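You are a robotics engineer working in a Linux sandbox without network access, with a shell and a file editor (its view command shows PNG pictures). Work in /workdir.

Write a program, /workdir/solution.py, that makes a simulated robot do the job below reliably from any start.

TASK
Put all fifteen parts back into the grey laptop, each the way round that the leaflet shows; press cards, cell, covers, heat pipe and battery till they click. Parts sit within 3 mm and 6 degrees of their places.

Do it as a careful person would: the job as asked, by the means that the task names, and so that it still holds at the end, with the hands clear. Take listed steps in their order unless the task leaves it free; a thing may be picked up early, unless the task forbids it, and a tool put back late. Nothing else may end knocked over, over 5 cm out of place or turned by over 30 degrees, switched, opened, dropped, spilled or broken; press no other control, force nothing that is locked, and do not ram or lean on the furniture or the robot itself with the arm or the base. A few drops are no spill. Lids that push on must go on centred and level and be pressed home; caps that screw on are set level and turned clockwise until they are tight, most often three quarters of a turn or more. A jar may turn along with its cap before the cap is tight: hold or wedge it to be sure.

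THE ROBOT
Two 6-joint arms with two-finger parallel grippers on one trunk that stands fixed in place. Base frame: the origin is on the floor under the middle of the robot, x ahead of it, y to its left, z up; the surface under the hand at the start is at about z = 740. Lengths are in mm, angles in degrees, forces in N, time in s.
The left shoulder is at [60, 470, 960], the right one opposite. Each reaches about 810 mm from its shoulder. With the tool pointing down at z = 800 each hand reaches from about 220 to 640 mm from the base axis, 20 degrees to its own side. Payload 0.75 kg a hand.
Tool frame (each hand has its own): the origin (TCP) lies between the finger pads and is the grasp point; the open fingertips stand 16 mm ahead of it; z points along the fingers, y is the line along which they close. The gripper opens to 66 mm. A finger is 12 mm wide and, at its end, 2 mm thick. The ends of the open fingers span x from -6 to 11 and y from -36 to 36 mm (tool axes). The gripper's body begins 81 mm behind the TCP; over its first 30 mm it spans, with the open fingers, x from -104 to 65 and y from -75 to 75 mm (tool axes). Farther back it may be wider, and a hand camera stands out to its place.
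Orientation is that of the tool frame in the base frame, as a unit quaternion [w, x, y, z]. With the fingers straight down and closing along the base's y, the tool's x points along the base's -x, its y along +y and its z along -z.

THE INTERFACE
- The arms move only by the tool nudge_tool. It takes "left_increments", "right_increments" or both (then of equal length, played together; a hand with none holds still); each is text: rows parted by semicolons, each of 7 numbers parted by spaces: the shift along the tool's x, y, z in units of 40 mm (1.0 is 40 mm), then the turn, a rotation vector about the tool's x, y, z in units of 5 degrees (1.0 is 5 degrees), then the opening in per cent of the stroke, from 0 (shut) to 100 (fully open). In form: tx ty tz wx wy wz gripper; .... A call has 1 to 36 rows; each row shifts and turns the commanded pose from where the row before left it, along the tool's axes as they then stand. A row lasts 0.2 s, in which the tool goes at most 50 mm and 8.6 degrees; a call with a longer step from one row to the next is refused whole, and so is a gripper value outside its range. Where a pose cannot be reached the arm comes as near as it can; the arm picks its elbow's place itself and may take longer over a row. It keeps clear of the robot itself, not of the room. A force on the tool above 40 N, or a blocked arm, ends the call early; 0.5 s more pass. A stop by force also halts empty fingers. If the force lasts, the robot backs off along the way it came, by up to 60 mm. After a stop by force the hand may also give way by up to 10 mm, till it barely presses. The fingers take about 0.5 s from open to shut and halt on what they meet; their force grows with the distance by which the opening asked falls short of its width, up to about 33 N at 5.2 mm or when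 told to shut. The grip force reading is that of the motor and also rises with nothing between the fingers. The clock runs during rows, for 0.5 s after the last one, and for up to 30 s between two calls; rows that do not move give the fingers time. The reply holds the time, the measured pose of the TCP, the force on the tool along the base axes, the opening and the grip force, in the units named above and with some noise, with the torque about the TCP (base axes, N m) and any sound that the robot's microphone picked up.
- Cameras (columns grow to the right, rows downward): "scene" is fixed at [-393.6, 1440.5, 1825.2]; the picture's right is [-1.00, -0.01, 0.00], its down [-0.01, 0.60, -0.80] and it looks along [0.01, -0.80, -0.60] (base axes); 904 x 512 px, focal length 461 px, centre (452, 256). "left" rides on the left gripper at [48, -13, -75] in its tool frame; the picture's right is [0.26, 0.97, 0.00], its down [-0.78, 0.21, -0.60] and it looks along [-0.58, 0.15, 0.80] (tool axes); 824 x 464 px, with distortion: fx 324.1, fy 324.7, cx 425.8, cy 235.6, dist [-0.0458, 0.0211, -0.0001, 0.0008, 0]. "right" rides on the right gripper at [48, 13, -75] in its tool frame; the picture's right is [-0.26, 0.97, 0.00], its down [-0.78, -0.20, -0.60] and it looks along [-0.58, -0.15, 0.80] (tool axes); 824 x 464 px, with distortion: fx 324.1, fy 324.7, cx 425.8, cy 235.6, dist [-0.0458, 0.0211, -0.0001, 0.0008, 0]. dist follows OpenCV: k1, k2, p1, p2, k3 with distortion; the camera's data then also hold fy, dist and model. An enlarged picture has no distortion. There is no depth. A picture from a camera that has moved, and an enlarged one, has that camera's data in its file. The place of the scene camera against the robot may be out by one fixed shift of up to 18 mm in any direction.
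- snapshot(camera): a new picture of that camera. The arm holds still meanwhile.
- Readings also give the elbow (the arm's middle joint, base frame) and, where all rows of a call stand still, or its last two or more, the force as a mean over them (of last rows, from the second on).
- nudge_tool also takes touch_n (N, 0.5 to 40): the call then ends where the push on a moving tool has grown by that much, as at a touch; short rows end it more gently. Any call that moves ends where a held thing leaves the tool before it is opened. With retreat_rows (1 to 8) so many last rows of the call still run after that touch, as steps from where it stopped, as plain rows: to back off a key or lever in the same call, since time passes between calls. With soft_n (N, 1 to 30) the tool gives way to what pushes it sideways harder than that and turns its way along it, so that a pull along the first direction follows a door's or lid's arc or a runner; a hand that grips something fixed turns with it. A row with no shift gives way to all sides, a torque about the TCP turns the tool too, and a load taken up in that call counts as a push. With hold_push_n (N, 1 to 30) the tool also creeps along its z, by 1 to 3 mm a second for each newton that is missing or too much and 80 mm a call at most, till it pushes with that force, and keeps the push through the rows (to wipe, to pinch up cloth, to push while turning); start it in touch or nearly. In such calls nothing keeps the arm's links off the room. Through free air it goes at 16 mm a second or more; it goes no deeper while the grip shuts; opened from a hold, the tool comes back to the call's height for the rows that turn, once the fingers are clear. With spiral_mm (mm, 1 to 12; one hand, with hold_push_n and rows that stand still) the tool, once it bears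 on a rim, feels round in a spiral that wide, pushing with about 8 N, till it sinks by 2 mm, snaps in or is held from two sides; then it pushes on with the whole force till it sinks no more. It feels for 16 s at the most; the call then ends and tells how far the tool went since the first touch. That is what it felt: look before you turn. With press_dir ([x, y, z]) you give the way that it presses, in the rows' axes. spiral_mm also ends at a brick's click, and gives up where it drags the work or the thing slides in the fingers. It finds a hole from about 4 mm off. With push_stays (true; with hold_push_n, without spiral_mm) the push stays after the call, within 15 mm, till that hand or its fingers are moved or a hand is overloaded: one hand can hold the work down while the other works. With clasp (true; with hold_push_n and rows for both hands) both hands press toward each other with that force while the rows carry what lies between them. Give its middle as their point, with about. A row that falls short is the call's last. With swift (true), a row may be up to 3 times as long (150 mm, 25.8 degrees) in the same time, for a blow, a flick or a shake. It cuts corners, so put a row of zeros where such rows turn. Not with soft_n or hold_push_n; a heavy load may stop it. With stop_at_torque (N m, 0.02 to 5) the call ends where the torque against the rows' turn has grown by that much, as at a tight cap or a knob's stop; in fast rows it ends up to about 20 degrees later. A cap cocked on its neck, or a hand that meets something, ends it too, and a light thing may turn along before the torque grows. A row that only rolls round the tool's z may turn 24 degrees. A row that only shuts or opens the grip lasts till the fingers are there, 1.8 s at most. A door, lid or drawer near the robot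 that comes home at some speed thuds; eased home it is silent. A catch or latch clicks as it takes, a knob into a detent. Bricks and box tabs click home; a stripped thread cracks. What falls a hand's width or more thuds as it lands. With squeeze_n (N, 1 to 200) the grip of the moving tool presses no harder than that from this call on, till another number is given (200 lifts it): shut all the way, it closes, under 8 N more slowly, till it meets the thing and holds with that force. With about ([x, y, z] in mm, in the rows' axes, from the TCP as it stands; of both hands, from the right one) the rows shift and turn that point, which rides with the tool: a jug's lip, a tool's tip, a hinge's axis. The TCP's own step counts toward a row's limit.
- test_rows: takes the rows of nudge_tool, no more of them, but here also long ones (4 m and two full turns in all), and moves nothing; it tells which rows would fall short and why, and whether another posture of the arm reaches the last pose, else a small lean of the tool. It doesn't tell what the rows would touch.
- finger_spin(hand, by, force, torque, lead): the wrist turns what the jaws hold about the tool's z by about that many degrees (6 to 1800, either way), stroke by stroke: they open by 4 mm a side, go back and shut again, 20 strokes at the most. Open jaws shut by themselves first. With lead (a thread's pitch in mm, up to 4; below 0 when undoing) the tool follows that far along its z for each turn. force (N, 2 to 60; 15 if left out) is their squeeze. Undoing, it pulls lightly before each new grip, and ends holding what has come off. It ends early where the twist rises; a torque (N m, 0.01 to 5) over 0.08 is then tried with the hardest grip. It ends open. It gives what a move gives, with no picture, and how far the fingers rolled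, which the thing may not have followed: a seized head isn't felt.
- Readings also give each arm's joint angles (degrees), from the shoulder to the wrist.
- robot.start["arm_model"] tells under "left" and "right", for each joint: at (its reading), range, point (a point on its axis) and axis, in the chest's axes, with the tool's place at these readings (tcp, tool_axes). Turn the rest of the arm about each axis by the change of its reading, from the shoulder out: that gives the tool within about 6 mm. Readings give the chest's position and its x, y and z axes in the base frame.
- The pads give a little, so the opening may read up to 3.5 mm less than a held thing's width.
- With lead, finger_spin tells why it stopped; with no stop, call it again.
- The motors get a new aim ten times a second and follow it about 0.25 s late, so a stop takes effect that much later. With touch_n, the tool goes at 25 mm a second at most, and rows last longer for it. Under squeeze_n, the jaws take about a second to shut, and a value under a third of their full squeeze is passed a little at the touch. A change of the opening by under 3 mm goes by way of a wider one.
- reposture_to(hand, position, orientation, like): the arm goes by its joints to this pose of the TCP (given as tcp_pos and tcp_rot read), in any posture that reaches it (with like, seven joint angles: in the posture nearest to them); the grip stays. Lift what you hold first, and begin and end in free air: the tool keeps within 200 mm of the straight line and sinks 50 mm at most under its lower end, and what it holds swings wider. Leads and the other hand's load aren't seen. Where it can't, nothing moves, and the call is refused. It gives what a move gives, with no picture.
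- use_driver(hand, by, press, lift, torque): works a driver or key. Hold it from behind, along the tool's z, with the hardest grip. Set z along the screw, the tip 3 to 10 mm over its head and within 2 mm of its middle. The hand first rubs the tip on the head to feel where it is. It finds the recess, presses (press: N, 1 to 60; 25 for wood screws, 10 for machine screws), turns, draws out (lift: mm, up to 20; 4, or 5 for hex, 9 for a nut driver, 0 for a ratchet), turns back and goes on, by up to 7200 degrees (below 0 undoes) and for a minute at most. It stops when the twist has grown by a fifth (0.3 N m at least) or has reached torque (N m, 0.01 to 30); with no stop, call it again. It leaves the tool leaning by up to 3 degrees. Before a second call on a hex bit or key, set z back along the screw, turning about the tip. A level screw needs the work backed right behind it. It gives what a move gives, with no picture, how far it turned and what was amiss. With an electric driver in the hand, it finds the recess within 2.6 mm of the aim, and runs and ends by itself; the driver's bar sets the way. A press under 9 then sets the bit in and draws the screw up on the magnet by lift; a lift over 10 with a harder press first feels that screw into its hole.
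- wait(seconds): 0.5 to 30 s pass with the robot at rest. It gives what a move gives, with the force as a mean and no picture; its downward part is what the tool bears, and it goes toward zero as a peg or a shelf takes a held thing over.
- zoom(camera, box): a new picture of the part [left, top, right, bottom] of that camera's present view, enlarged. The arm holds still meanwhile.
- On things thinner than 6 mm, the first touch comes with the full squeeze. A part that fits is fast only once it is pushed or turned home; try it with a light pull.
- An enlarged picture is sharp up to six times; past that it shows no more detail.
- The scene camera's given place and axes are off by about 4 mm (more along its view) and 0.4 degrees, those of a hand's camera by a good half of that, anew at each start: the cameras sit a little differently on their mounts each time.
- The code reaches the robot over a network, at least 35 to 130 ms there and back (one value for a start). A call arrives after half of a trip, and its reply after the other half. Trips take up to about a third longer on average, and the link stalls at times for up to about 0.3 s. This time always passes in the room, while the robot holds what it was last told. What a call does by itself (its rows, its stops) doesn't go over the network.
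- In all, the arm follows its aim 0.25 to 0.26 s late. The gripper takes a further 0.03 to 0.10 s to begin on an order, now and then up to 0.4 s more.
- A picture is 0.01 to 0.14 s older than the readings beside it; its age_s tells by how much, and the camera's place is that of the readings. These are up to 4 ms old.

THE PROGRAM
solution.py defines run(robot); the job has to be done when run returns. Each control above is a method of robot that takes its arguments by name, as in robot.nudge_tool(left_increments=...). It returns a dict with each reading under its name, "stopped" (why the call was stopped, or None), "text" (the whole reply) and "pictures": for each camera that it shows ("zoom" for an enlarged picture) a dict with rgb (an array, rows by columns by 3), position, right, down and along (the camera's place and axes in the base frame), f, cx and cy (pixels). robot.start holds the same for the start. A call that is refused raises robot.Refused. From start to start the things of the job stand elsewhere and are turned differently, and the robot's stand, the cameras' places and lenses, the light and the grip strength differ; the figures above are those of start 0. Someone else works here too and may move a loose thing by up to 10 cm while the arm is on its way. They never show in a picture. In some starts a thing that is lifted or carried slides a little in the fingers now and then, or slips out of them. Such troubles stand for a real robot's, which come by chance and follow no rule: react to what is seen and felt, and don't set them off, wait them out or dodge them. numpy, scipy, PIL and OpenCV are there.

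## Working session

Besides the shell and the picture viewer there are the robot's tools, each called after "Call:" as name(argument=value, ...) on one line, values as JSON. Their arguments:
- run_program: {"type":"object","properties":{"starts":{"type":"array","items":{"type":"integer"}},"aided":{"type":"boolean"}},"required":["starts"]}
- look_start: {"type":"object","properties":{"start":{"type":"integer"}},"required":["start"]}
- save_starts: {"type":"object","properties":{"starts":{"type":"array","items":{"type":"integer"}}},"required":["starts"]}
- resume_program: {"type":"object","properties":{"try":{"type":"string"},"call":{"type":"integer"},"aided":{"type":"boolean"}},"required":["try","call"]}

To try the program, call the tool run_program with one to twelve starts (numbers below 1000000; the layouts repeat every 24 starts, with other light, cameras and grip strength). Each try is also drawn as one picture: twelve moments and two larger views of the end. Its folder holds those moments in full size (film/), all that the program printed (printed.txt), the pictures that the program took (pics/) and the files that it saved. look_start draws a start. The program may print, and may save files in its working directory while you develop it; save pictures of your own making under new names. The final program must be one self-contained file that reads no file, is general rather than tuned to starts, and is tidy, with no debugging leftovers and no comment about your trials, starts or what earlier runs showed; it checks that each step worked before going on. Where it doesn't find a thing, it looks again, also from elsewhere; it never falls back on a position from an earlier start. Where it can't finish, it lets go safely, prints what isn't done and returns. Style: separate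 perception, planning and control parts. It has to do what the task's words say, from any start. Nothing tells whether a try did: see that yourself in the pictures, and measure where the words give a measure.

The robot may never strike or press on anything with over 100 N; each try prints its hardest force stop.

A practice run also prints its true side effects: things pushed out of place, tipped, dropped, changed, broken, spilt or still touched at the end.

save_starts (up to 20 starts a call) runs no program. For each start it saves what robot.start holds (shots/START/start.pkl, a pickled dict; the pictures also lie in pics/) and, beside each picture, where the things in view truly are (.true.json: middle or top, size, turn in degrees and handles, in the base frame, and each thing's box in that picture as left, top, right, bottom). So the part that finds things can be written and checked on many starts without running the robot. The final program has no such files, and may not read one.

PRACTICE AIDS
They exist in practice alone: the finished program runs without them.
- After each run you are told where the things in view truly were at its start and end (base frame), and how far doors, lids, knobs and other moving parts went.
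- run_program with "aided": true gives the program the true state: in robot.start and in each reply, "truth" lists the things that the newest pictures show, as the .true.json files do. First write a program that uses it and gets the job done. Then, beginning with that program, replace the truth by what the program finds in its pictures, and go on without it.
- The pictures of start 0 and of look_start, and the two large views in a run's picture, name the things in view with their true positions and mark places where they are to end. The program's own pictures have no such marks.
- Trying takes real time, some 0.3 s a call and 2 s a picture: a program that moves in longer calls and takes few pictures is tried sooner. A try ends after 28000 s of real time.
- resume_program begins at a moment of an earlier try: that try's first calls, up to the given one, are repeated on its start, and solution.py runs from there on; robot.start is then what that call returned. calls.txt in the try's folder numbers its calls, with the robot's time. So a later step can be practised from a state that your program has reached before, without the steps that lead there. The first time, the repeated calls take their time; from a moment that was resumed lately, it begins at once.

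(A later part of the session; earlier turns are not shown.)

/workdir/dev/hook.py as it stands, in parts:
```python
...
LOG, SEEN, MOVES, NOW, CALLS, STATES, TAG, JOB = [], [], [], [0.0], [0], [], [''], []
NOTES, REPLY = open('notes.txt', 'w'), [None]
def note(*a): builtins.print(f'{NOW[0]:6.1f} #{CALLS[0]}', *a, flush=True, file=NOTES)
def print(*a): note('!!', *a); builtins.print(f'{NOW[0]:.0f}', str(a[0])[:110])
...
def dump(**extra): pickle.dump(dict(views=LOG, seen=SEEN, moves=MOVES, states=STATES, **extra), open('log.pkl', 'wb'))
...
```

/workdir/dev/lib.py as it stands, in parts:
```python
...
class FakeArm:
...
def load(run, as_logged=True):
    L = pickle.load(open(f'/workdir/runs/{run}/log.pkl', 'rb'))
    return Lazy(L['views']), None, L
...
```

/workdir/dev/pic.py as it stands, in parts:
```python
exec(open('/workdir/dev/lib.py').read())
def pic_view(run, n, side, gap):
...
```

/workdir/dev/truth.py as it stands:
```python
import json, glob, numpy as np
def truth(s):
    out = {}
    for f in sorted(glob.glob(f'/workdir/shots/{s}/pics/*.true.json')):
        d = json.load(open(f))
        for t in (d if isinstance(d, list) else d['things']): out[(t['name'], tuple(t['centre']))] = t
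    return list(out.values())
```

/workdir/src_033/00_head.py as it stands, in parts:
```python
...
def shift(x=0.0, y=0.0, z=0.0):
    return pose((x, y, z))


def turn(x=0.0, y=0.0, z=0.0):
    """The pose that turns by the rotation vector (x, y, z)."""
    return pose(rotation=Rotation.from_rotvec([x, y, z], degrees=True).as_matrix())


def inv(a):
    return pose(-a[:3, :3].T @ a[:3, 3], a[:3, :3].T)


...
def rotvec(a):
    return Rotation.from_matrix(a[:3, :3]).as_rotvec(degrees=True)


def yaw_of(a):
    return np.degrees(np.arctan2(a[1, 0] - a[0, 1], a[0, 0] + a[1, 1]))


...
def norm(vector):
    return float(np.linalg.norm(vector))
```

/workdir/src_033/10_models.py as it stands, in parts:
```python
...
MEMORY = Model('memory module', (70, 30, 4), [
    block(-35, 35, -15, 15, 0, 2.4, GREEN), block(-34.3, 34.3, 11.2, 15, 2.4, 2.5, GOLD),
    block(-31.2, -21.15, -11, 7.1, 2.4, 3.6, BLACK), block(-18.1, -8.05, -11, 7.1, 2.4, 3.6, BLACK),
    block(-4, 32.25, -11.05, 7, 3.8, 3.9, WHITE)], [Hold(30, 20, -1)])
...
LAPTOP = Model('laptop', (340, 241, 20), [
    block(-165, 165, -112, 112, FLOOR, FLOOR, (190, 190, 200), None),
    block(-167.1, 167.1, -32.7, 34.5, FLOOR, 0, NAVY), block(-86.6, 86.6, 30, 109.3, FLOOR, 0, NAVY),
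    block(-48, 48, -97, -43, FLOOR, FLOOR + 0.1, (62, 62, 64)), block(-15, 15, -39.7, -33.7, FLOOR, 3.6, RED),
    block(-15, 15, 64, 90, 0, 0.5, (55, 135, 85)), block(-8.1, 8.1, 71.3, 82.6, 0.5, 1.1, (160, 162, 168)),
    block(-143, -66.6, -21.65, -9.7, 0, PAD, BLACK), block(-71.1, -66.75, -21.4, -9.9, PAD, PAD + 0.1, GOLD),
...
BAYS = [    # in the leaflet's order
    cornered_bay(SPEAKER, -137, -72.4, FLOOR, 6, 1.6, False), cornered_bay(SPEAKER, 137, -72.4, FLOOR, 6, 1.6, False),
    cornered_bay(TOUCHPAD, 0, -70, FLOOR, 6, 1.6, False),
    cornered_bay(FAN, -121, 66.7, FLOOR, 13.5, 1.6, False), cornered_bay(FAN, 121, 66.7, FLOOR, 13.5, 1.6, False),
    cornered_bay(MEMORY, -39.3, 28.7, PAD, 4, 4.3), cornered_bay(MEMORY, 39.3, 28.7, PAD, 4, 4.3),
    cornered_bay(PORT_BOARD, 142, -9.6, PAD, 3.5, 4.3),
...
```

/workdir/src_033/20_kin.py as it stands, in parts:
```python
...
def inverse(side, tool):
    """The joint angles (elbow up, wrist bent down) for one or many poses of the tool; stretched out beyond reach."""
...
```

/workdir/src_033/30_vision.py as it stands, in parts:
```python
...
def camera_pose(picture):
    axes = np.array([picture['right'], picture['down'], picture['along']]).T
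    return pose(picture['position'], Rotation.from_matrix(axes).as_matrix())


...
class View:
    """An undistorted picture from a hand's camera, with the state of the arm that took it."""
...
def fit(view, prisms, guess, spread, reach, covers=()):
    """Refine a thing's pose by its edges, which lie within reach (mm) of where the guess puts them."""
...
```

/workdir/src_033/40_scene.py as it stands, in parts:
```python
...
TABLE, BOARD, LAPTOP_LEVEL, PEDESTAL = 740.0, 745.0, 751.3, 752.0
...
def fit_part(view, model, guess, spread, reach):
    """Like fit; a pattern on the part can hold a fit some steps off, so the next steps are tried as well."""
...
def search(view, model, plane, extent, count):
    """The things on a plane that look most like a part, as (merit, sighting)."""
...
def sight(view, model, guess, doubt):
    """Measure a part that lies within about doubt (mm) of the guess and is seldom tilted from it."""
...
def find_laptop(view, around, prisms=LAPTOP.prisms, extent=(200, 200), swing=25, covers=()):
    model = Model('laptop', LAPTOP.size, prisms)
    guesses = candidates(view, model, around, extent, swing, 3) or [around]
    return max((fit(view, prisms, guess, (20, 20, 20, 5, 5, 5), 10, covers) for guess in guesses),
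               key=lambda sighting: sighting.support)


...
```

View /tmp/a.png

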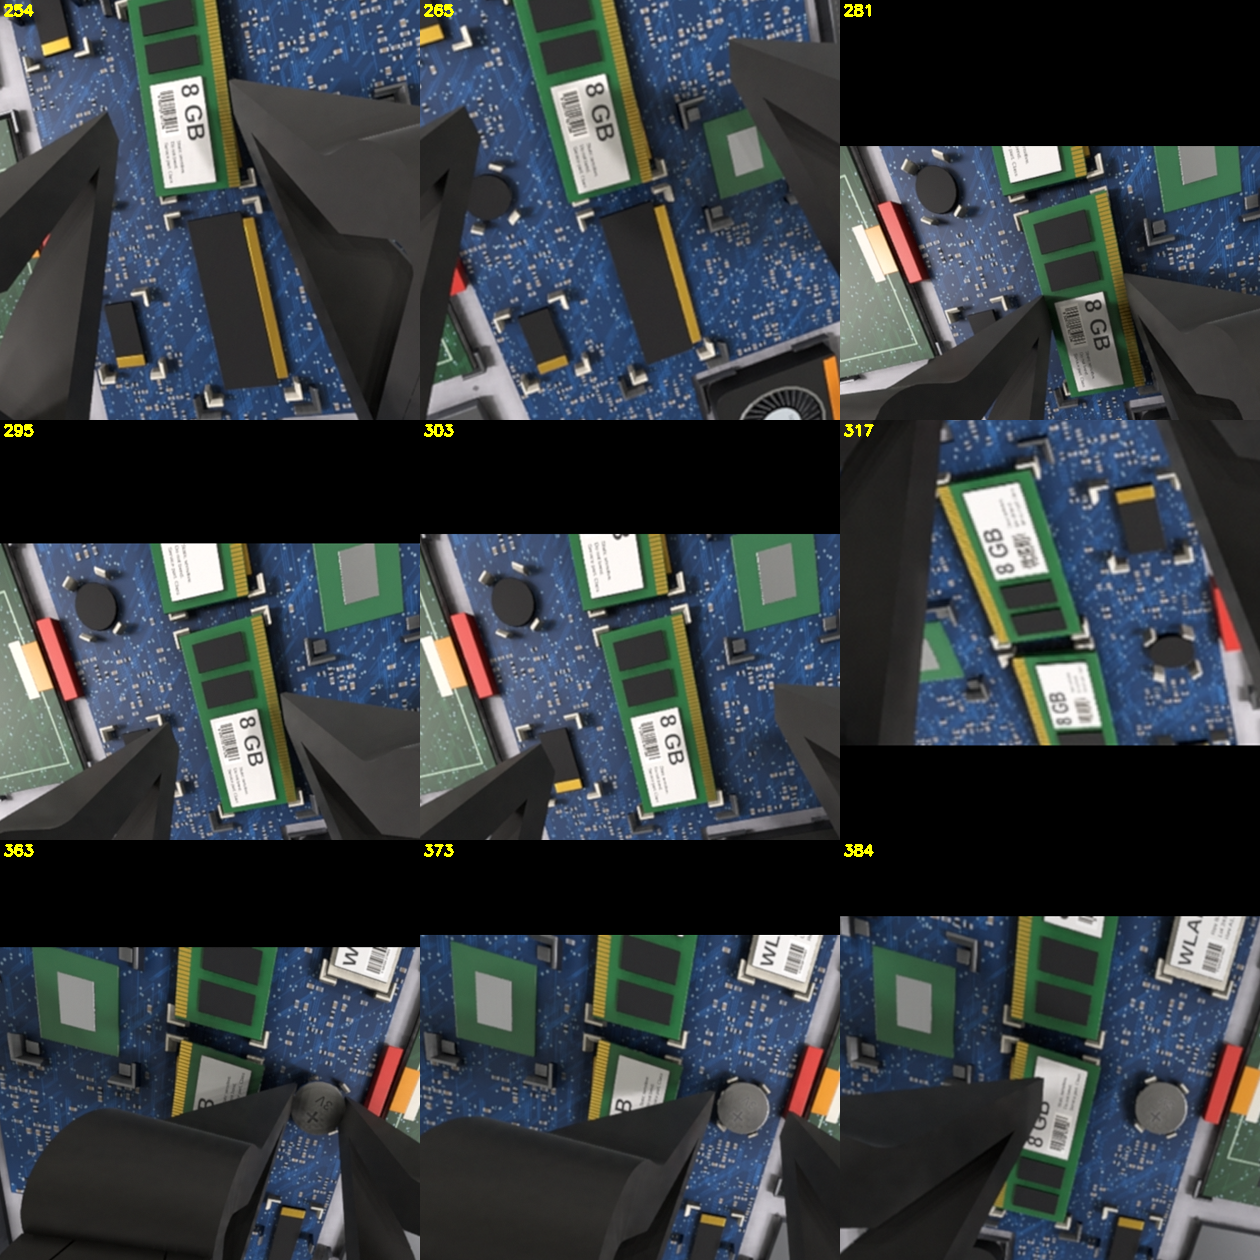

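```bash
cd /workdir; export OMP_NUM_THREADS=1; cat > /tmp/m.py <<'EOF'
import re
exec(open('/workdir/dev/lib.py').read())
rows = {}
for f in sorted(glob.glob('/workdir/runs/02[1-9]_start*/notes.txt') + glob.glob('/workdir/runs/031_start*/notes.txt')):
    try: L = pickle.load(open(f.replace('notes.txt', 'log.pkl'), 'rb'))
    except Exception: continue
    lines = open(f).read().split('\n'); seen = L['seen']; last = None
    for k, l in enumerate(lines):
        if ' LIES ' not in l: continue
        try: n = int(re.search(r'laptop (\d+)', lines[k - 1]).group(1))
        except Exception: continue
        lap = [s for s in seen if s[0] == n and s[1] == 'laptop'][-1]; part = [s for s in seen if s[0] == n and s[1] != 'laptop'][-1]
        lying = inv(lap[2]) @ part[2]; bays = [b for b in BAYS if b.model.name == part[1]]
        if not bays: continue
        bay = min(bays, key=lambda b: norm((b.seat - lying)[:2, 3])); e = inv(bay.seat) @ lying
        if norm(e[:2, 3]) > 6: continue
        if bay.model.period == 180 and abs(yaw_of(e)) > 90: e = e @ turn(z=180)
        if bay.model.period == 0: e = e @ turn(z=-yaw_of(e))
        rows.setdefault(part[1], []).append((f.split('/')[3], float(l.split()[0]), 'latched' in l, BAYS.index(bay), np.r_[e[:3, 3], rotvec(e)]))
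pickle.dump(rows, open('/tmp/rows.pkl', 'wb'))
for name, r in rows.items():
    E = np.array([x[4] for x in r if x[2]])
    if len(E): print(f'{name:14} n {len(E)} mean', E.mean(0), 'sd', E.std(0), 'max', np.abs(E - E.mean(0)).max(0))
EOF
time python /tmp/m.py; sed -n '/^def sight(/,/^def sight_held/p;/^class View/,/^def /p' src/30_vision.py src/40_scene.py | head -80
```

```text
speaker        n 132 mean [0.22 0.23 0.14 0.27 0.16 0.16] sd [0.41 0.28 1.09 0.59 0.59 0.24] max [1.18 0.86 2.84 1.62 1.95 0.77]
touchpad       n 64 mean [ 0.06 -0.05  0.62  1.43  0.26  0.05] sd [0.31 0.2  0.57 0.38 0.33 0.18] max [0.76 0.53 1.42 1.39 1.   0.41]
fan            n 134 mean [-0.15  0.01  1.37  0.04 -0.13 -0.03] sd [0.36 0.3  0.94 0.5  0.51 0.22] max [1.31 0.76 3.35 1.59 1.53 0.72]
memory module  n 134 mean [ 0.04 -0.17  0.37 -0.5  -0.04  0.04] sd [0.18 0.16 0.22 0.44 0.26 0.48] max [1.49 1.3  0.76 2.   1.4  2.88]
port board     n 66 mean [ 0.05  0.19  1.5  -0.18 -0.13  0.09] sd [0.33 0.25 0.42 0.37 0.53 0.4 ] max [1.18 0.55 1.26 1.49 1.11 1.18]
wireless card  n 68 mean [ 0.16  0.1   1.23  0.03 -0.14  0.1 ] sd [0.28 0.14 0.33 0.22 0.24 0.57] max [0.69 0.69 0.96 0.8  0.83 2.25]
clock cell     n 64 mean [ 0.43  0.09  2.77 -0.18 -0.03 -0.  ] sd [0.28 0.14 0.62 0.15 0.23 0.  ] max [0.68 0.46 1.37 0.51 0.89 0.  ]
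drive card     n 68 mean [-0.12  0.07  0.3   0.36  0.18 -0.13] sd [0.14 0.1  0.36 0.83 0.28 0.24] max [0.55 0.42 1.   4.18 0.8  0.77]
shield         n 64 mean [ 0.04 -0.03  0.87  0.05  0.03  0.03] sd [0.25 0.13 0.22 0.32 0.14 0.13] max [0.93 0.32 0.7  0.74 0.62 0.33]
heat spreader  n 65 mean [ 0.04  0.06  0.19 -0.03 -0.23 -0.  ] sd [0.17 0.13 0.4  0.38 0.38 0.26] max [0.48 0.29 0.89 2.   1.09 0.75]
heat pipe      n 78 mean [ 0.09 -0.1  -0.3  -2.01  0.24  0.03] sd [0.22 0.12 0.45 1.   0.5  0.37] max [0.85 0.47 1.17 3.65 1.39 1.07]
battery        n 65 mean [ 0.1  -0.11 -0.13 -0.24  0.27 -0.05] sd [0.27 0.14 0.55 0.35 0.3  0.14] max [0.77 0.63 2.11 1.46 1.06 0.42]
class View:
    """An undistorted picture from a hand's camera, with the state of the arm that took it."""

    def __init__(self, picture, arm, joints, gap):
        self.image, self.lens = np.asarray(picture['rgb'], np.float32), lens_matrix(picture)
        self.arm, self.joints, self.gap = arm, joints, gap
        self.locate()

    def locate(self):
        """Work out the camera's pose and what the fingers hide from the arm's present calibration."""
        self.tool = forward(self.arm.side, self.joints + self.arm.offsets)
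        self.camera = self.tool @ self.arm.mount
        hidden = np.zeros(self.image.shape[:2], np.uint8)
        for piece in finger_pieces(self.gap):
            paint(hidden, project(self.lens, inv(self.arm.mount), piece), 1)
        self.hidden = cv2.dilate(hidden, np.ones((7, 7)))

    def pixels(self, world_thing, points):
        return project(self.lens, inv(self.camera) @ world_thing, points)

    def labels(self, prisms, world_thing, covers=()):
        """Per pixel, the number of the prism seen there: -1 for none, -2 where something is in the way."""
        labels = np.full(self.hidden.shape, -1, np.int16)
        for k in np.argsort([prism.high for prism in prisms], kind='stable'):
            paint(labels, self.pixels(world_thing, prisms[k].corners()), int(k))
        for model, world_cover in covers:
            for prism in model.prisms:
                paint(labels, self.pixels(world_cover, prism.corners()), -2)
        labels[self.hidden > 0] = -2
        return labels


@dataclass
class Edges:
    """Points on the edges that a thing should show in a picture."""
    points: np.ndarray
    pixels: np.ndarray
    normals: np.ndarray
    contrasts: np.ndarray   # expected colour step from outside to inside; zero where it is unknown
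    insides: np.ndarray     # the colour that the picture shows inside
    lines: np.ndarray       # whether it is a thin line rather than a step
    lengths: np.ndarray


def expected_edges(view, prisms, world_thing, covers=()):
def sight(view, model, guess, doubt):
    """Measure a part that lies within about doubt (mm) of the guess and is seldom tilted from it."""
    def near(start, within):
        swing = min(5.0, 1 + np.degrees(within / model.radius))
        steady = fit_part(view, model, start, (within, within, min(within, 3), 0.7, 0.7, swing), 2.5 * within)
        if not model.period or steady.support > 0.93:
            return steady
        tilted = fit_part(view, model, steady.pose, (2, 2, 3, 5, 5, swing), 5)
        return tilted if backing(model, tilted) > backing(model, steady) + 0.06 else steady

    best = near(guess, doubt)
    if backing(model, best) < 0.8 and doubt > 2:
        others = [near(start, 2.5) for start in candidates(view, model, guess, (4 * doubt, 4 * doubt), 15, 2)]
        best = max([best] + others, key=lambda sighting: backing(model, sighting) + 0.05 * (sighting is best))
    return best


def sight_held(view, model, held):
real	0m5.660s
user	0m2.035s
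sys	0m1.086s
```

```bash
cd /workdir; export OMP_NUM_THREADS=1; cat > /tmp/m2.py <<'EOF'
exec(open('/workdir/dev/lib.py').read())
rows = pickle.load(open('/tmp/rows.pkl', 'rb'))
def over(b, e):
    hx, hy = np.array(BAYS[b].model.size[:2] if b != 13 else (44, 36)) / 2; a = abs(math.radians(e[5]))
    return max(abs(e[0]) + a * hy, abs(e[1]) + a * hx)
for name, r in rows.items():
    if not BAYS[r[0][3]].clicks: continue
    o = np.array([over(x[3], x[4]) for x in r if x[2]]); print(name, 'latched: pct50/90/97', np.percentile(o, [50, 90, 97]), 'top', np.sort(o)[-5:])
    pre = [(round(over(x[3], x[4]), 1), round(over(y[3], y[4]), 1) if y[2] else None) for x, y in zip(r, r[1:]) if not x[2] and x[0] == y[0] and y[1] - x[1] < 30]
    print('    before->after a press', len(pre), [(float(a), b and float(b)) for a, b in sorted(pre, key=lambda p: p[0]) if a > 1.0 or b is None])
    for x in r:
        if x[2] and over(x[3], x[4]) > 1.25: print('      ', x[0], x[1], x[3], x[4])
def view_of(run, n):
    c = json.load(open(f'/workdir/runs/{run}/pics/{n:03d}_zoom.json')); c['rgb'] = cv2.imread(f'/workdir/runs/{run}/pics/{n:03d}_zoom.png')[..., ::-1]
    return c
for n, side, gap in ((254, 'right', 35), (265, 'right', 66), (384, 'left', 66)):
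    c = view_of('033_start160', n); a = FakeArm(side); tool = camera_pose(c) @ inv(a.mount); v = View(c, a, inverse(side, tool), gap)
    L = shift(446, 31, LAPTOP_LEVEL) @ turn(z=-90); lap = find_laptop(v, L, extent=(40, 40), swing=9)
    s = sight(v, MEMORY, lap.pose @ BAYS[5].seat, 2.5); lap = fit(v, LAPTOP.prisms, lap.pose, (3, 3, 3, 3, 3, 1), 9, [(MEMORY, s.pose)])
    s = sight(v, MEMORY, lap.pose @ BAYS[5].seat, 2.5); t = fit_part(v, MEMORY, s.pose, (2, 2, 3, 5, 5, 3), 5)
    for k in s, t: e = inv(lap.pose @ BAYS[5].seat) @ k.pose; print(n, round(lap.support, 2), round(k.support, 2), e[:3, 3], rotvec(e), round(over(5, np.r_[e[:3, 3], rotvec(e)]), 2))
EOF
python /tmp/m2.py
```

```text
memory module latched: pct50/90/97 [0.31 0.59 0.68] top [0.68 0.69 0.77 1.97 3.25]
    before->after a press 115 [(0.3, None), (0.3, None), (1.2, 0.7), (1.2, 0.8), (2.5, 2.0), (2.6, 0.5), (2.9, 3.3), (3.2, 0.2), (3.7, None), (7.0, None)]
       024_start101 388.9 6 [ 0.82 -1.    1.1  -0.99 -1.44 -1.57]
       027_start63 554.0 6 [ 1.52 -1.47  1.11 -0.86 -0.26  2.91]
port board latched: pct50/90/97 [0.46 0.73 0.88] top [0.77 0.8  0.87 1.06 1.24]
    before->after a press 39 [(1.1, 0.8), (1.7, 1.2)]
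wireless card latched: pct50/90/97 [0.37 0.59 0.71] top [0.64 0.68 0.71 0.72 0.74]
    before->after a press 33 [(0.3, None), (0.5, None), (1.1, 0.6)]
clock cell latched: pct50/90/97 [0.48 0.75 0.78] top [0.76 0.76 0.77 0.8  0.87]
    before->after a press 58 [(0.1, None), (0.2, None), (0.3, None), (0.4, None), (0.4, None), (0.6, None), (0.6, None), (0.6, None), (0.6, None), (0.7, None), (0.9, None), (1.1, None), (1.3, None), (2.2, None)]
drive card latched: pct50/90/97 [0.27 0.45 0.52] top [0.49 0.49 0.53 0.59 0.67]
    before->after a press 56 [(2.2, 0.6), (2.4, 0.4), (4.4, None)]
shield latched: pct50/90/97 [0.29 0.56 0.72] top [0.59 0.64 0.72 0.73 0.92]
    before->after a press 39 [(0.3, None), (0.3, None), (1.2, 0.2), (1.2, 0.2), (1.2, 0.2), (1.3, None), (2.1, 0.1), (2.3, None)]
heat spreader latched: pct50/90/97 [0.24 0.39 0.52] top [0.42 0.5  0.51 0.55 0.72]
    before->after a press 38 [(0.1, None), (0.2, None), (0.3, None), (0.3, None)]
heat pipe latched: pct50/90/97 [0.28 0.52 0.68] top [0.63 0.65 0.69 0.83 0.85]
    before->after a press 76 [(1.2, 0.2), (1.2, 0.3), (1.2, 0.3), (1.2, 0.2), (3.0, None), (4.1, None)]
battery latched: pct50/90/97 [0.35 0.65 0.84] top [0.82 0.84 0.84 0.88 0.94]
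    before->after a press 56 [(2.0, 0.8), (2.0, None), (2.5, None), (3.5, None), (3.7, None)]
254 0.68 0.95 [-0.15 -0.58  2.05] [-0.91 -0.66 -4.39] 3.26
254 0.68 0.95 [-0.16 -0.61  2.02] [-1.7  -0.75 -4.37] 3.28
265 0.68 0.93 [ 0.87 -1.93  0.68] [-0.51 -1.45 -3.08] 3.81
265 0.68 0.93 [ 0.86 -1.93  0.62] [-0.88 -2.05 -3.16] 3.86
384 0.39 0.92 [ 1.32 -2.25  2.82] [ 0.46  1.04 -4.03] 4.71
384 0.39 0.91 [ 1.24 -2.2   2.62] [ 1.    1.36 -3.98] 4.63
```

```bash
cd /workdir; wc -l src/*; cat src/70_job.py
```

```text
    78 src/00_head.py
   204 src/10_models.py
    49 src/20_kin.py
   276 src/30_vision.py
    66 src/35_calib.py
   253 src/40_scene.py
   162 src/50_plan.py
   400 src/55_grasp.py
   173 src/60_control.py
   512 src/70_job.py
  2173 total

# ---------------------------------------------------------------- the job

TIP = FINGERTIP.mean(0)
ATTEMPTS, LANDINGS = 9, 5
HOVER, SINK = 4.5, 1.5     # how far above its guides a part is lined up, and how far below its seat it is sent
PRESSES = (6, 12, 17)      # N
# Where the cameras look, in the laptop's frame: to calibrate (u, v, distance, swing of the hand), to see what lies on
# an arm's side (u, v, heading), and in a close search (u, v).
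MARKS = ((0, -110, 380, 180), (50, -30, 260, 90), (50, -30, 260, -90), (0, -30, 300, -40))
SWEEPS = ((220, 170, 180), (250, 0, 80), (420, 0, 80))
SPOTS = [(u, v) for u in range(-490, 491, 140) for v in (-150, 20, 190)]


def weighing(height, tilt, yaw):
    """Weights for Arm.creep: what an error in height (per mm) and in tilt and yaw (per degree) counts for."""
    return np.diag([1, 1, height, tilt, tilt, yaw])


def beneath(bay):
    """The bays whose parts this one's covers."""
    upper = Part(bay.model, bay.seat)
    return [lower for lower in BAYS[:BAYS.index(bay)] if overlap(Part(lower.model, lower.seat), upper)]


def in_place(bay, lying, highest=2.2):
    """Whether a part lies in its bay; where there is a catch, only its click tells that the part is down."""
    aside, high, turned, tilt = deviation(bay.model, bay.seat, lying)
    return turned < 4.5 and (aside < 2.4 if bay.clicks else aside < 1.6 and high < highest and tilt < 3)


class Job:
    def __init__(self, robot):
        self.link = Link(robot)
        self.arms = {side: Arm(self.link, side) for side in ('right', 'left')}
        self.scene, self.busy = None, self.arms['left']
        self.begun = set()    # the bays that were tried

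    # ---- getting about

    def travel(self, arm, end, load=()):
        """Take an arm to a posture, clear of what is known; load: points on what it holds, in the tool's frame."""
        if self.scene is None:
            return arm.go(end)
        points = np.vstack([*finger_pieces(arm.opening, [FINGERTIP]), *load])
        arm.follow(route(arm.side, arm.joints, end, Relief(self.scene), points, 30.0 if load else 42.0))

    def travel_to(self, arm, tool, load=()):
        self.travel(arm, nearest_posture(arm.side, tool, inverse(arm.side, tool), TIP), load)

    def back_off(self, arm):
        """Lift the hand off whatever it is at."""
        for _ in range(3):
            try:
                if apply(arm.tool, TIP)[2] < PEDESTAL + 35:
                    arm.reach(shift(z=30) @ arm.tool, TIP, 8, free=not arm.halted)
                return arm.regain()
            except Trouble as trouble:
                print(f'backing off: {trouble}')

    def park(self, arm):
        outward = -SENSE[arm.side]
        self.travel(arm, viewpoint(arm.side, arm.mount, [400, outward * 520, LAPTOP_LEVEL], 330, -outward * 75))

    def use(self, side):
        """The arm of that side, once the other one is out of its way."""
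        if self.busy is not self.arms[side]:
            self.park(self.busy)
        self.busy = self.arms[side]
        return self.busy

    # ---- looking round

    def overlook(self, side, target, distance, heading):
        """A wide picture of a place, or None if that arm cannot get there."""
        for swerve in (0, 25, -25, 60, -60):
            q = viewpoint(side, self.arms[side].mount, target, distance, heading + swerve)
            if q is not None and (self.scene is None or Relief(self.scene).crowding(forward(side, q), STROKE) == 0):
                try:
                    self.travel(self.use(side), q)
                    return self.busy.look(WIDE_FRAME)
                except Trouble as trouble:
                    print(f'looking round: {trouble}')
                    self.back_off(self.busy)
        return None

    def look_at(self, spot, distance):
        """A wide picture of a place by the handier arm, or None if neither can get there."""
        sides = sorted(self.arms, key=lambda side: norm(spot - SHOULDER[side]) - 150 * (side == self.busy.side))
        return next(filter(None, (self.overlook(side, spot, distance, SENSE[side] * 85) for side in sides)), None)

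    def survey(self):
        """Find the laptop, calibrate both arms on it, and find the leaflet and the parts."""
        for y in (40, -90, 170):
            view = self.overlook('right', [500, y, LAPTOP_LEVEL], 450, 165)
            if view and (first := find_laptop(view, shift(520, y, LAPTOP_LEVEL) @ turn(z=-90))).support > 0.6:
                break
        else:
            raise Trouble('the laptop is not in sight')
        scene, marks, sweeps = Scene(first.pose), [view], []
        for side in self.arms:
            outward = -SENSE[side]
            for u, v, distance, swing in MARKS:
                target = apply(scene.level, [-outward * u, v, 0])
                marks.append(self.overlook(side, target, distance, bearing(side, target) + outward * swing))
            for u, v, heading in SWEEPS:
                sweeps.append(self.overlook(side, apply(scene.level, [-outward * u, v, 0]), 450, -outward * heading))
        marks, sweeps, self.scene = [view for view in marks if view], [view for view in sweeps if view], scene
        self.calibrate(marks, sweeps)
        scene.first_place, scene.leaflet = scene.level, find_leaflet(marks + sweeps, scene.laptop)
        scene.boards = list(find_boards(sweeps, scene.level))
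        scene.discover(marks, [HEAT_PIPE])
        scene.discover(sweeps, scene.wanted())
        self.seek(scene.wanted(), self.busy.tool[:3, 3])
        scene.stands = [replace(part) for part in scene.loose if part.model.holds[0].height <= 0]

    def calibrate(self, marks, others):
        for arm in self.arms.values():
            calibrate_mount(arm, [view for view in marks + others if view.arm is arm])
        sightings = []
        for view in marks:
            view.locate()
            seen = find_laptop(view, self.scene.level, extent=(70, 70), swing=9)
            if seen.support > 0.6:
                sightings.append((view, inv(view.camera) @ seen.pose))
        self.scene.laptop = calibrate_joints(list(self.arms.values()), sightings, self.scene.level)
        for view in marks + others:
            view.locate()

    def seek(self, models, near):
        """Look from closer at one place after another, the nearest first, till no part of these kinds is missing."""
        scene, views = self.scene, []
        spots = [np.r_[near[:2], BOARD]] + [apply(scene.level, [u, v, -5]) for u, v in SPOTS]
        for spot in sorted(spots, key=lambda spot: norm(spot[:2] - near[:2])):
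            if set(models) & set(scene.wanted()) and (view := self.look_at(spot, 320)):
                scene.discover([view], scene.wanted())
                views.append(view)
        scene.discover(views, [model for model in scene.wanted() if model in models], last_resort=True)

    def refind_laptop(self):
        """Look for the laptop from above, when it may have moved."""
        scene, side = self.scene, self.busy.side
        for u in (0, -90, 90):
            target = apply(scene.level, [u, -20, 0])
            if view := self.overlook(side, target, 380, bearing(side, target) - SENSE[side] * 90):
                seen = find_laptop(view, scene.level, scene.laptop_prisms(), (130, 130), 30, scene.covers())
                if seen.support > TRUSTED:
                    scene.laptop = seen.pose
                    return

    def measure(self, arm, model, guess, doubt):
        """The pose of a part that lies below the hand."""
        return trusted(model, sight(arm.look(), model, guess, doubt))

    def measure_hold(self, arm, model, held):
        """How a part is held, as far as a picture tells."""
        view = arm.look()
        seen = sight_held(view, model, held)
        return inv(view.tool) @ seen.pose if backing(model, seen) > TRUSTED else held

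    def check_hold(self, arm, model, held):
        """Measure the part in the hand and the laptop below it in one picture; returns how the part is held."""
        view = arm.look()
        found = trusted(model, sight_held(view, model, held))
        self.scene.track_laptop(view, [(model, found)])
        return inv(view.tool) @ found

    def inspect(self, view, part):
        """Measure a part that lies in the laptop; returns its pose in the laptop's frame."""
        scene = self.scene
        found = trusted(part.model, sight(view, part.model, scene.laptop @ inv(scene.level) @ part.pose, 2.5))
        scene.track_laptop(view, [(part.model, found)])
        part.pose = scene.settled(found)
        return inv(scene.laptop) @ found

    # ---- handling a part

    def approach(self, errand, side, part_tool, opening):
        """Bring the open hand over the part and see how it lies; None if it has moved so as to call for a new plan."""
        scene, arm, part = self.scene, self.use(side), errand.part
        arm.opening = opening
        self.travel_to(arm, shift(z=40) @ errand.start @ part_tool)
        view = arm.look()
        part.model, lying = identify(view, part.model, errand.start)
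        if scene.in_laptop(lying[:3, 3]):
            with contextlib.suppress(Trouble):
                scene.track_laptop(view, [(part.model, lying)])
        aside, _, turned, tilt = deviation(part.model, part.pose, scene.settled(lying))
        part.pose = scene.settled(lying)
        return lying if part.model is errand.model and aside < 14 and turned < 10 and tilt < 8 else None

    def grip(self, arm, model, lying, pick):
        """Come down round the part, take it and lift it; returns its pose in the tool's frame."""
        hold, part_tool = pick.grasp.hold, pick.part_tool
        above = shift(z=model.size[2] - hold.height + 5)
        arm.reach(above @ lying @ part_tool, TIP)
        lying = self.measure(arm, model, lying, 2.5)
        arm.creep(above @ lying @ part_tool, TIP, weighing(0.25, 0.4, 0.3), 1.5)
        arm.reach(shift(z=0.7) @ lying @ part_tool, TIP, 5)
        lying = self.measure(arm, model, lying, 1.5)
        arm.creep(lying @ part_tool, TIP, weighing(2, 0.4, 0.3), 2.0, 3)
        if (sink := pose_error(arm.tool, lying @ part_tool, TIP)[2]) < -1.3:
            arm.rise(sink, free=False)
        miss = inv(arm.tool) @ lying @ part_tool
        held = shift(miss[0, 3], 0, miss[2, 3]) @ turn(y=rotvec(miss)[1]) @ inv(pick.grasp.part_tool())
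        arm.set_opening(0, 4)
        if not arm.grips(hold):
            raise Trouble(f'the fingers missed the {model.name}')
        arm.reach(shift(z=22) @ arm.tool, TIP, 8)
        return self.measure_hold(arm, model, held)

    def land(self, errand, arm, put, held):
        """Set the held part down, centring it a little above the guides or where the fingertips would touch."""
        scene, model, lever = self.scene, errand.model, math.radians(min(errand.model.radius, 80))
        entry = max(post.high for post in errand.bay.guides) - errand.bay.seat[2, 3] - 0.8 if put.final else 2

        def standoff():
            return errand.standoff(put.standing @ inv(held), arm.gap + 1)

        def hovering():
            tool = scene.laptop @ shift(z=max(entry, standoff())) @ put.standing @ inv(held)
            return raised(arm.side, nearest_posture(arm.side, tool, arm.joints, held[:3, 3]), HOVER)

        def error():
            return inv(scene.laptop @ put.standing) @ arm.tool @ held

        arm.go(hovering(), 12)
        held = self.check_hold(arm, model, held)
        for attempt in range(LANDINGS):
            if attempt:
                arm.rise(entry + HOVER + SINK)
            weights = weighing(1, max(0.35 * lever, 0.11), lever)
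            down = weights @ jacobian(arm.side, arm.joints, held[:3, 3])[:, 1]
            weights = (np.eye(6) - 0.8 * np.outer(down, down) / (down @ down)) @ weights
            arm.creep(forward(arm.side, hovering()), held[:3, 3], weights, 0.6, 8)
            arm.rise(max(standoff() - 2.5, 0) - error()[2, 3] - SINK, free=False)
            if self.link.latched:
                return
            held = self.check_hold(arm, model, held)
            if np.abs(error()[:2, 3]).max() + lever * deviation(model, np.eye(4), error())[2] < 1.6 + 0.3 * attempt:
                return

    def let_go(self, arm, width):
        arm.set_opening(width + 5)
        arm.reach(shift(z=25) @ arm.tool, TIP, 8)

    def carry(self, errand, arm, held, width):
        """Bring the held part over its bay or a stopover; returns which, if any, and how the part is held by then."""
        model = errand.model
        for _ in range(3):
            puts = (errand.best_put(arm.side, shift(z=fall) @ inv(held), width) for fall in (0, 4))
            put = next((put for put in puts if put.cost < math.inf), None)
            if put is None:
                break
            above = shift(z=28) @ self.scene.laptop @ put.standing
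            self.travel_to(arm, above @ inv(held), [apply(held, corners_of(model))])
            before, held = held, self.check_hold(arm, model, held)
            if norm(pose_error(before, held, np.zeros(3))) < 4:
                break
        return put, held

    def deliver(self, errand, arm, held, width, taken):
        """Set the held part down in its bay or at a stopover and return which; failing that, where it was taken."""
        for _ in range(3):
            try:
                put, held = self.carry(errand, arm, held, width)
                if put is None:
                    break
                self.link.latched = False
                self.land(errand, arm, put, held)
                self.let_go(arm, width)
                return put
            except Trouble as trouble:
                if not arm.holds(width):
                    raise
                print(f'{errand.model.name}: {trouble}')
                self.back_off(arm)
        print(f'putting the {errand.model.name} back')
        self.put_back(arm, errand.model, held, width, taken)
        return None

    def put_back(self, arm, model, held, width, tool):
        self.travel_to(arm, shift(z=25) @ tool, [apply(held, corners_of(model))])
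        arm.creep(shift(z=25) @ tool, TIP, weighing(0.25, 0.6, 0.6), 1.5)
        arm.reach(tool, TIP, 5, free=False)
        self.let_go(arm, width)

    def turn_over(self, arm, model, held):
        """Let a part that was taken face down topple face up on a bare spot, and find it again."""
        tool = best_spill(self.scene, arm.side, model, held)
        self.travel_to(arm, shift(z=20) @ tool, [apply(held, corners_of(model))])
        arm.reach(tool, TIP, 8)
        arm.set_opening(STROKE)
        arm.reach(shift(z=10) @ tool @ shift(z=-model.radius), TIP)
        self.seek([model.kind], apply(tool, TIP))

    def touch_down(self, arm, tool):
        """Set the shut fingertips on something, with the tool at this pose."""
        arm.opening = 0
        self.travel_to(arm, shift(z=25) @ tool)
        over = raised(arm.side, nearest_posture(arm.side, tool, arm.joints, TIP), 6)
        arm.go(over, 10)
        arm.creep(forward(arm.side, over), TIP, weighing(0.5, 0.1, 0.1), 1.5)
        arm.rise(tool[2, 3] - arm.tool[2, 3] - 2, free=False)

    def press(self, errand, lying):
        """Press on a part in its bay, harder and harder till it clicks."""
        touch = best_touch(errand, self.busy)
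        if touch.cost == math.inf:
            return
        arm = self.use(touch.side)
        try:
            self.touch_down(arm, self.scene.laptop @ lying @ touch.part_tool)
            for force in PRESSES:
                if not self.link.latched:
                    arm.lean(force, TIP)
            arm.lean(0, TIP, 0)
        except Trouble as trouble:
            print(f'pressing the {errand.model.name}: {trouble}')
        self.back_off(arm)
        arm.set_opening(STROKE)

    def drag(self, errand, touch):
        """Draw a part that is hard to grip where it lies a little way with the fingertips."""
        lying = self.approach(errand, touch.side, touch.part_tool, STROKE)
        if lying is not None:
            arm, part = self.busy, errand.part
            move = errand.way_home() if errand.near_home(20) else touch.move
            self.touch_down(arm, levelled(lying) @ touch.part_tool)
            arm.stroke(move[:3, 3], PRESSES[0], TIP)
            part.pose, part.inspected = move @ part.pose, False
            self.back_off(arm)

    def rake(self, errand, arm, held):
        """Draw a far part nearer with the end of the heat pipe in the hand."""
        stroke = best_rake(errand, arm.side, held)
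        if stroke.cost == math.inf:
            raise Trouble('the heat pipe does not reach it')
        before, over, start, end = stroke.tools
        self.travel_to(arm, before, [apply(held, corners_of(HEAT_PIPE))])
        arm.reach(over, stroke.end, 10)
        arm.creep(over, stroke.end, weighing(0.5, 0.1, 0.1), 2.0)
        arm.reach(start, stroke.end, 5)
        arm.creep(start, stroke.end, weighing(1.5, 0.1, 0.1), 3.0, 2)
        for share in (0.25, 0.5, 0.75, 1):
            arm.reach(start + share * (end - start), stroke.end, 6, free=False)
        arm.rise(30)

    def borrow_pipe(self, errand, tried):
        """Take up the heat pipe, rake in with it a part that no hand reaches, and put the pipe back."""
        scene, part = self.scene, errand.part
        pipe = next((other for other in scene.loose if other.model is HEAT_PIPE and other is not part), None)
        loan = pipe and stretch(part.pose[:3, 3]) > EASY_REACH and Errand(scene, pipe, errand.bay)
        if not loan or (pick := best_rake_pick(errand, loan, tried)).cost == math.inf:
            raise Trouble(f'the {part.model.name} or its bay is out of reach')
        lying = self.approach(loan, pick.side, pick.part_tool, loan.widest_jaws(pick))
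        if lying is None:
            return
        arm, width = self.busy, pick.grasp.hold.width
        tried.append(pick)
        held = self.grip(arm, HEAT_PIPE, lying, pick)
        scene.loose.remove(pipe)
        try:
            self.rake(errand, arm, held)
        except Trouble as trouble:
            if not arm.holds(width):
                raise
            print(f'raking in the {part.model.name}: {trouble}')
            self.back_off(arm)
        held = self.measure_hold(arm, HEAT_PIPE, held)
        self.put_back(arm, HEAT_PIPE, held, width, lying @ pick.part_tool @ inv(held @ pick.grasp.part_tool()))
        scene.loose = [other for other in scene.loose if other is not part] + [pipe]
        self.seek([part.model.kind], part.pose[:3, 3])

    def draw_laptop_nearer(self):
        """Pinch the laptop's rim and draw it a little toward the robot if its far bays are hard to reach."""
        scene, rim = self.scene, LAPTOP.holds[0]
        for deeper in (0, 1.5, 3):
            haul = best_haul(scene)
            if haul is None:
                return
            try:
                arm = self.use(haul.side)
                arm.opening = jaws_for(rim) + 3
                for height in (40, 18):
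                    self.travel_to(arm, shift(z=height) @ scene.laptop @ haul.part_tool)
                    scene.track_laptop(arm.look(), [])
                tool = shift(z=-deeper) @ scene.laptop @ haul.part_tool
                arm.creep(shift(z=18) @ tool, TIP, weighing(0.25, 0.4, 0.3), 1.5)
                arm.reach(tool, TIP, 5)
                arm.creep(tool, TIP, weighing(1, 0.3, 0.3), 2.0, 2)
                arm.set_opening(0, 4)
                if not arm.grips(rim):
                    raise Trouble('the fingers missed the rim')
                arm.haul(haul.move @ arm.tool, TIP)
            except Trouble as trouble:
                print(f'drawing the laptop nearer: {trouble}')
            self.free_hand(self.busy)
            self.refind_laptop()

    # ---- one bay after another

    def seat(self, part, bay):
        """See how a part that was set down lies; in its bay it is pressed if need be and counted as seated."""
        scene, part.inspected = self.scene, True
        for presses_left in (2, 1, 0):
            lying = self.inspect(self.busy.look(), part)
            aside, _, turned, _ = deviation(part.model, bay.seat, lying)
            if self.link.latched or not (presses_left and bay.clicks and aside < 3 and turned < 6):
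                break
            self.press(Errand(scene, part, bay), lying)
        if in_place(bay, lying) and (self.link.latched or not bay.clicks):
            scene.loose.remove(part)
            scene.seated[bay] = shift(*lying[:2, 3], bay.seat[2, 3]) @ turn(z=yaw_of(lying))

    def fetch(self, part, bay, tried, attempt):
        """Move a part one stage toward its bay, and seat it if it gets there."""
        scene, errand = self.scene, Errand(self.scene, part, bay)
        if not part.inspected and errand.near_home(5) and (touch := best_touch(errand, self.busy)).cost < math.inf:
            if self.approach(errand, touch.side, touch.part_tool, STROKE) is not None:
                self.seat(part, bay)
            return
        pick = errand.best_pick(tried)
        if errand.badly_placed(pick, 14 + 3 * attempt) and (touch := best_drag(errand, self.busy, pick.cost)):
            return self.drag(errand, touch)
        if pick.side is None:
            return self.borrow_pipe(errand, tried)
        lying = self.approach(errand, pick.side, pick.part_tool, errand.widest_jaws(pick))
        if lying is None or Errand(scene, part, bay).crowding(pick) > errand.crowding(pick) + 5:
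            return
        tried.append(pick)
        held = self.grip(self.busy, part.model, lying, pick)
        scene.loose.remove(part)
        if part.model.upright:
            return self.turn_over(self.busy, part.model, held)
        put = self.deliver(errand, self.busy, held, pick.grasp.hold.width, lying @ pick.part_tool)
        scene.loose.append(part)
        if put is None:
            part.pose = part.pose @ pick.part_tool @ inv(pick.grasp.part_tool())
            return self.refind_laptop()
        part.pose = scene.level @ put.lying
        self.seat(part, bay)

    def refit(self, bay):
        """Try to fill a bay."""
        scene, tried, near = self.scene, [], self.scene.laptop[:3, 3]
        self.link.latched, scene.doubted = False, []
        self.begun.add(bay)
        for attempt in range(ATTEMPTS):
            if bay in scene.seated:
                return
            self.seek([bay.model], near)
            parts = [part for part in scene.loose if part.model.kind is bay.model]
            if not parts:
                return print(f'no {bay.model.name} is in sight')
            part = max(parts, key=lambda part: 1e3 * scene.in_laptop(part.pose[:3, 3])
                       + np.sign(bay.seat[0, 3]) * apply(inv(scene.laptop), part.pose[:3, 3])[0])
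            try:
                self.fetch(part, bay, tried, attempt)
            except Trouble as trouble:
                print(f'{bay.model.name}: {trouble}')
                near = part.pose[:3, 3] if part in scene.loose else apply(self.busy.tool, TIP)
                scene.doubted += [other for other in scene.loose if other is part]
                scene.loose = [other for other in scene.loose if other is not part]
                self.free_hand(self.busy)

    def free_hand(self, arm):
        if arm.opening == 0:
            with contextlib.suppress(Trouble):
                arm.set_opening(arm.gap + 8)
        self.back_off(arm)
        arm.opening = STROKE

    def recheck(self, bay):
        """Look once more at a seated part that is neither latched nor covered, and put it right if it has shifted."""
        scene = self.scene
        if bay not in scene.seated or bay.clicks or any(bay in beneath(upper) for upper in self.begun):
            return
        part = Part(bay.model, scene.level @ scene.seated[bay])
        view = self.look_at(part.pose[:3, 3], 200)
        with contextlib.suppress(Trouble):
            if view is None or in_place(bay, self.inspect(view, part), 3.3):
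                return
        print(f'the {bay.model.name} seems to have shifted')
        del scene.seated[bay]
        scene.loose.append(part)
        self.refit(bay)

    def refit_all(self):
        """Fill the bays in their order, none before those beneath it; what is left gets a second turn."""
        for bay in BAYS * 2:
            for other in beneath(bay) + [bay]:
                self.recheck(other)
            if all(lower in self.scene.seated for lower in beneath(bay)):
                self.refit(bay)


def run(robot):
    job = Job(robot)
    try:
        job.survey()
        job.draw_laptop_nearer()
        job.refit_all()
    except Trouble as trouble:
        print(f'giving up: {trouble}')
    try:
        job.free_hand(job.busy)
        job.park(job.busy)
    except Trouble as trouble:
        print(f'withdrawing: {trouble}')
    left = [bay.model.name for bay in BAYS if job.scene is None or bay not in job.scene.seated]
    print('not fitted: ' + ', '.join(left) if left else 'all fifteen parts are fitted')
```

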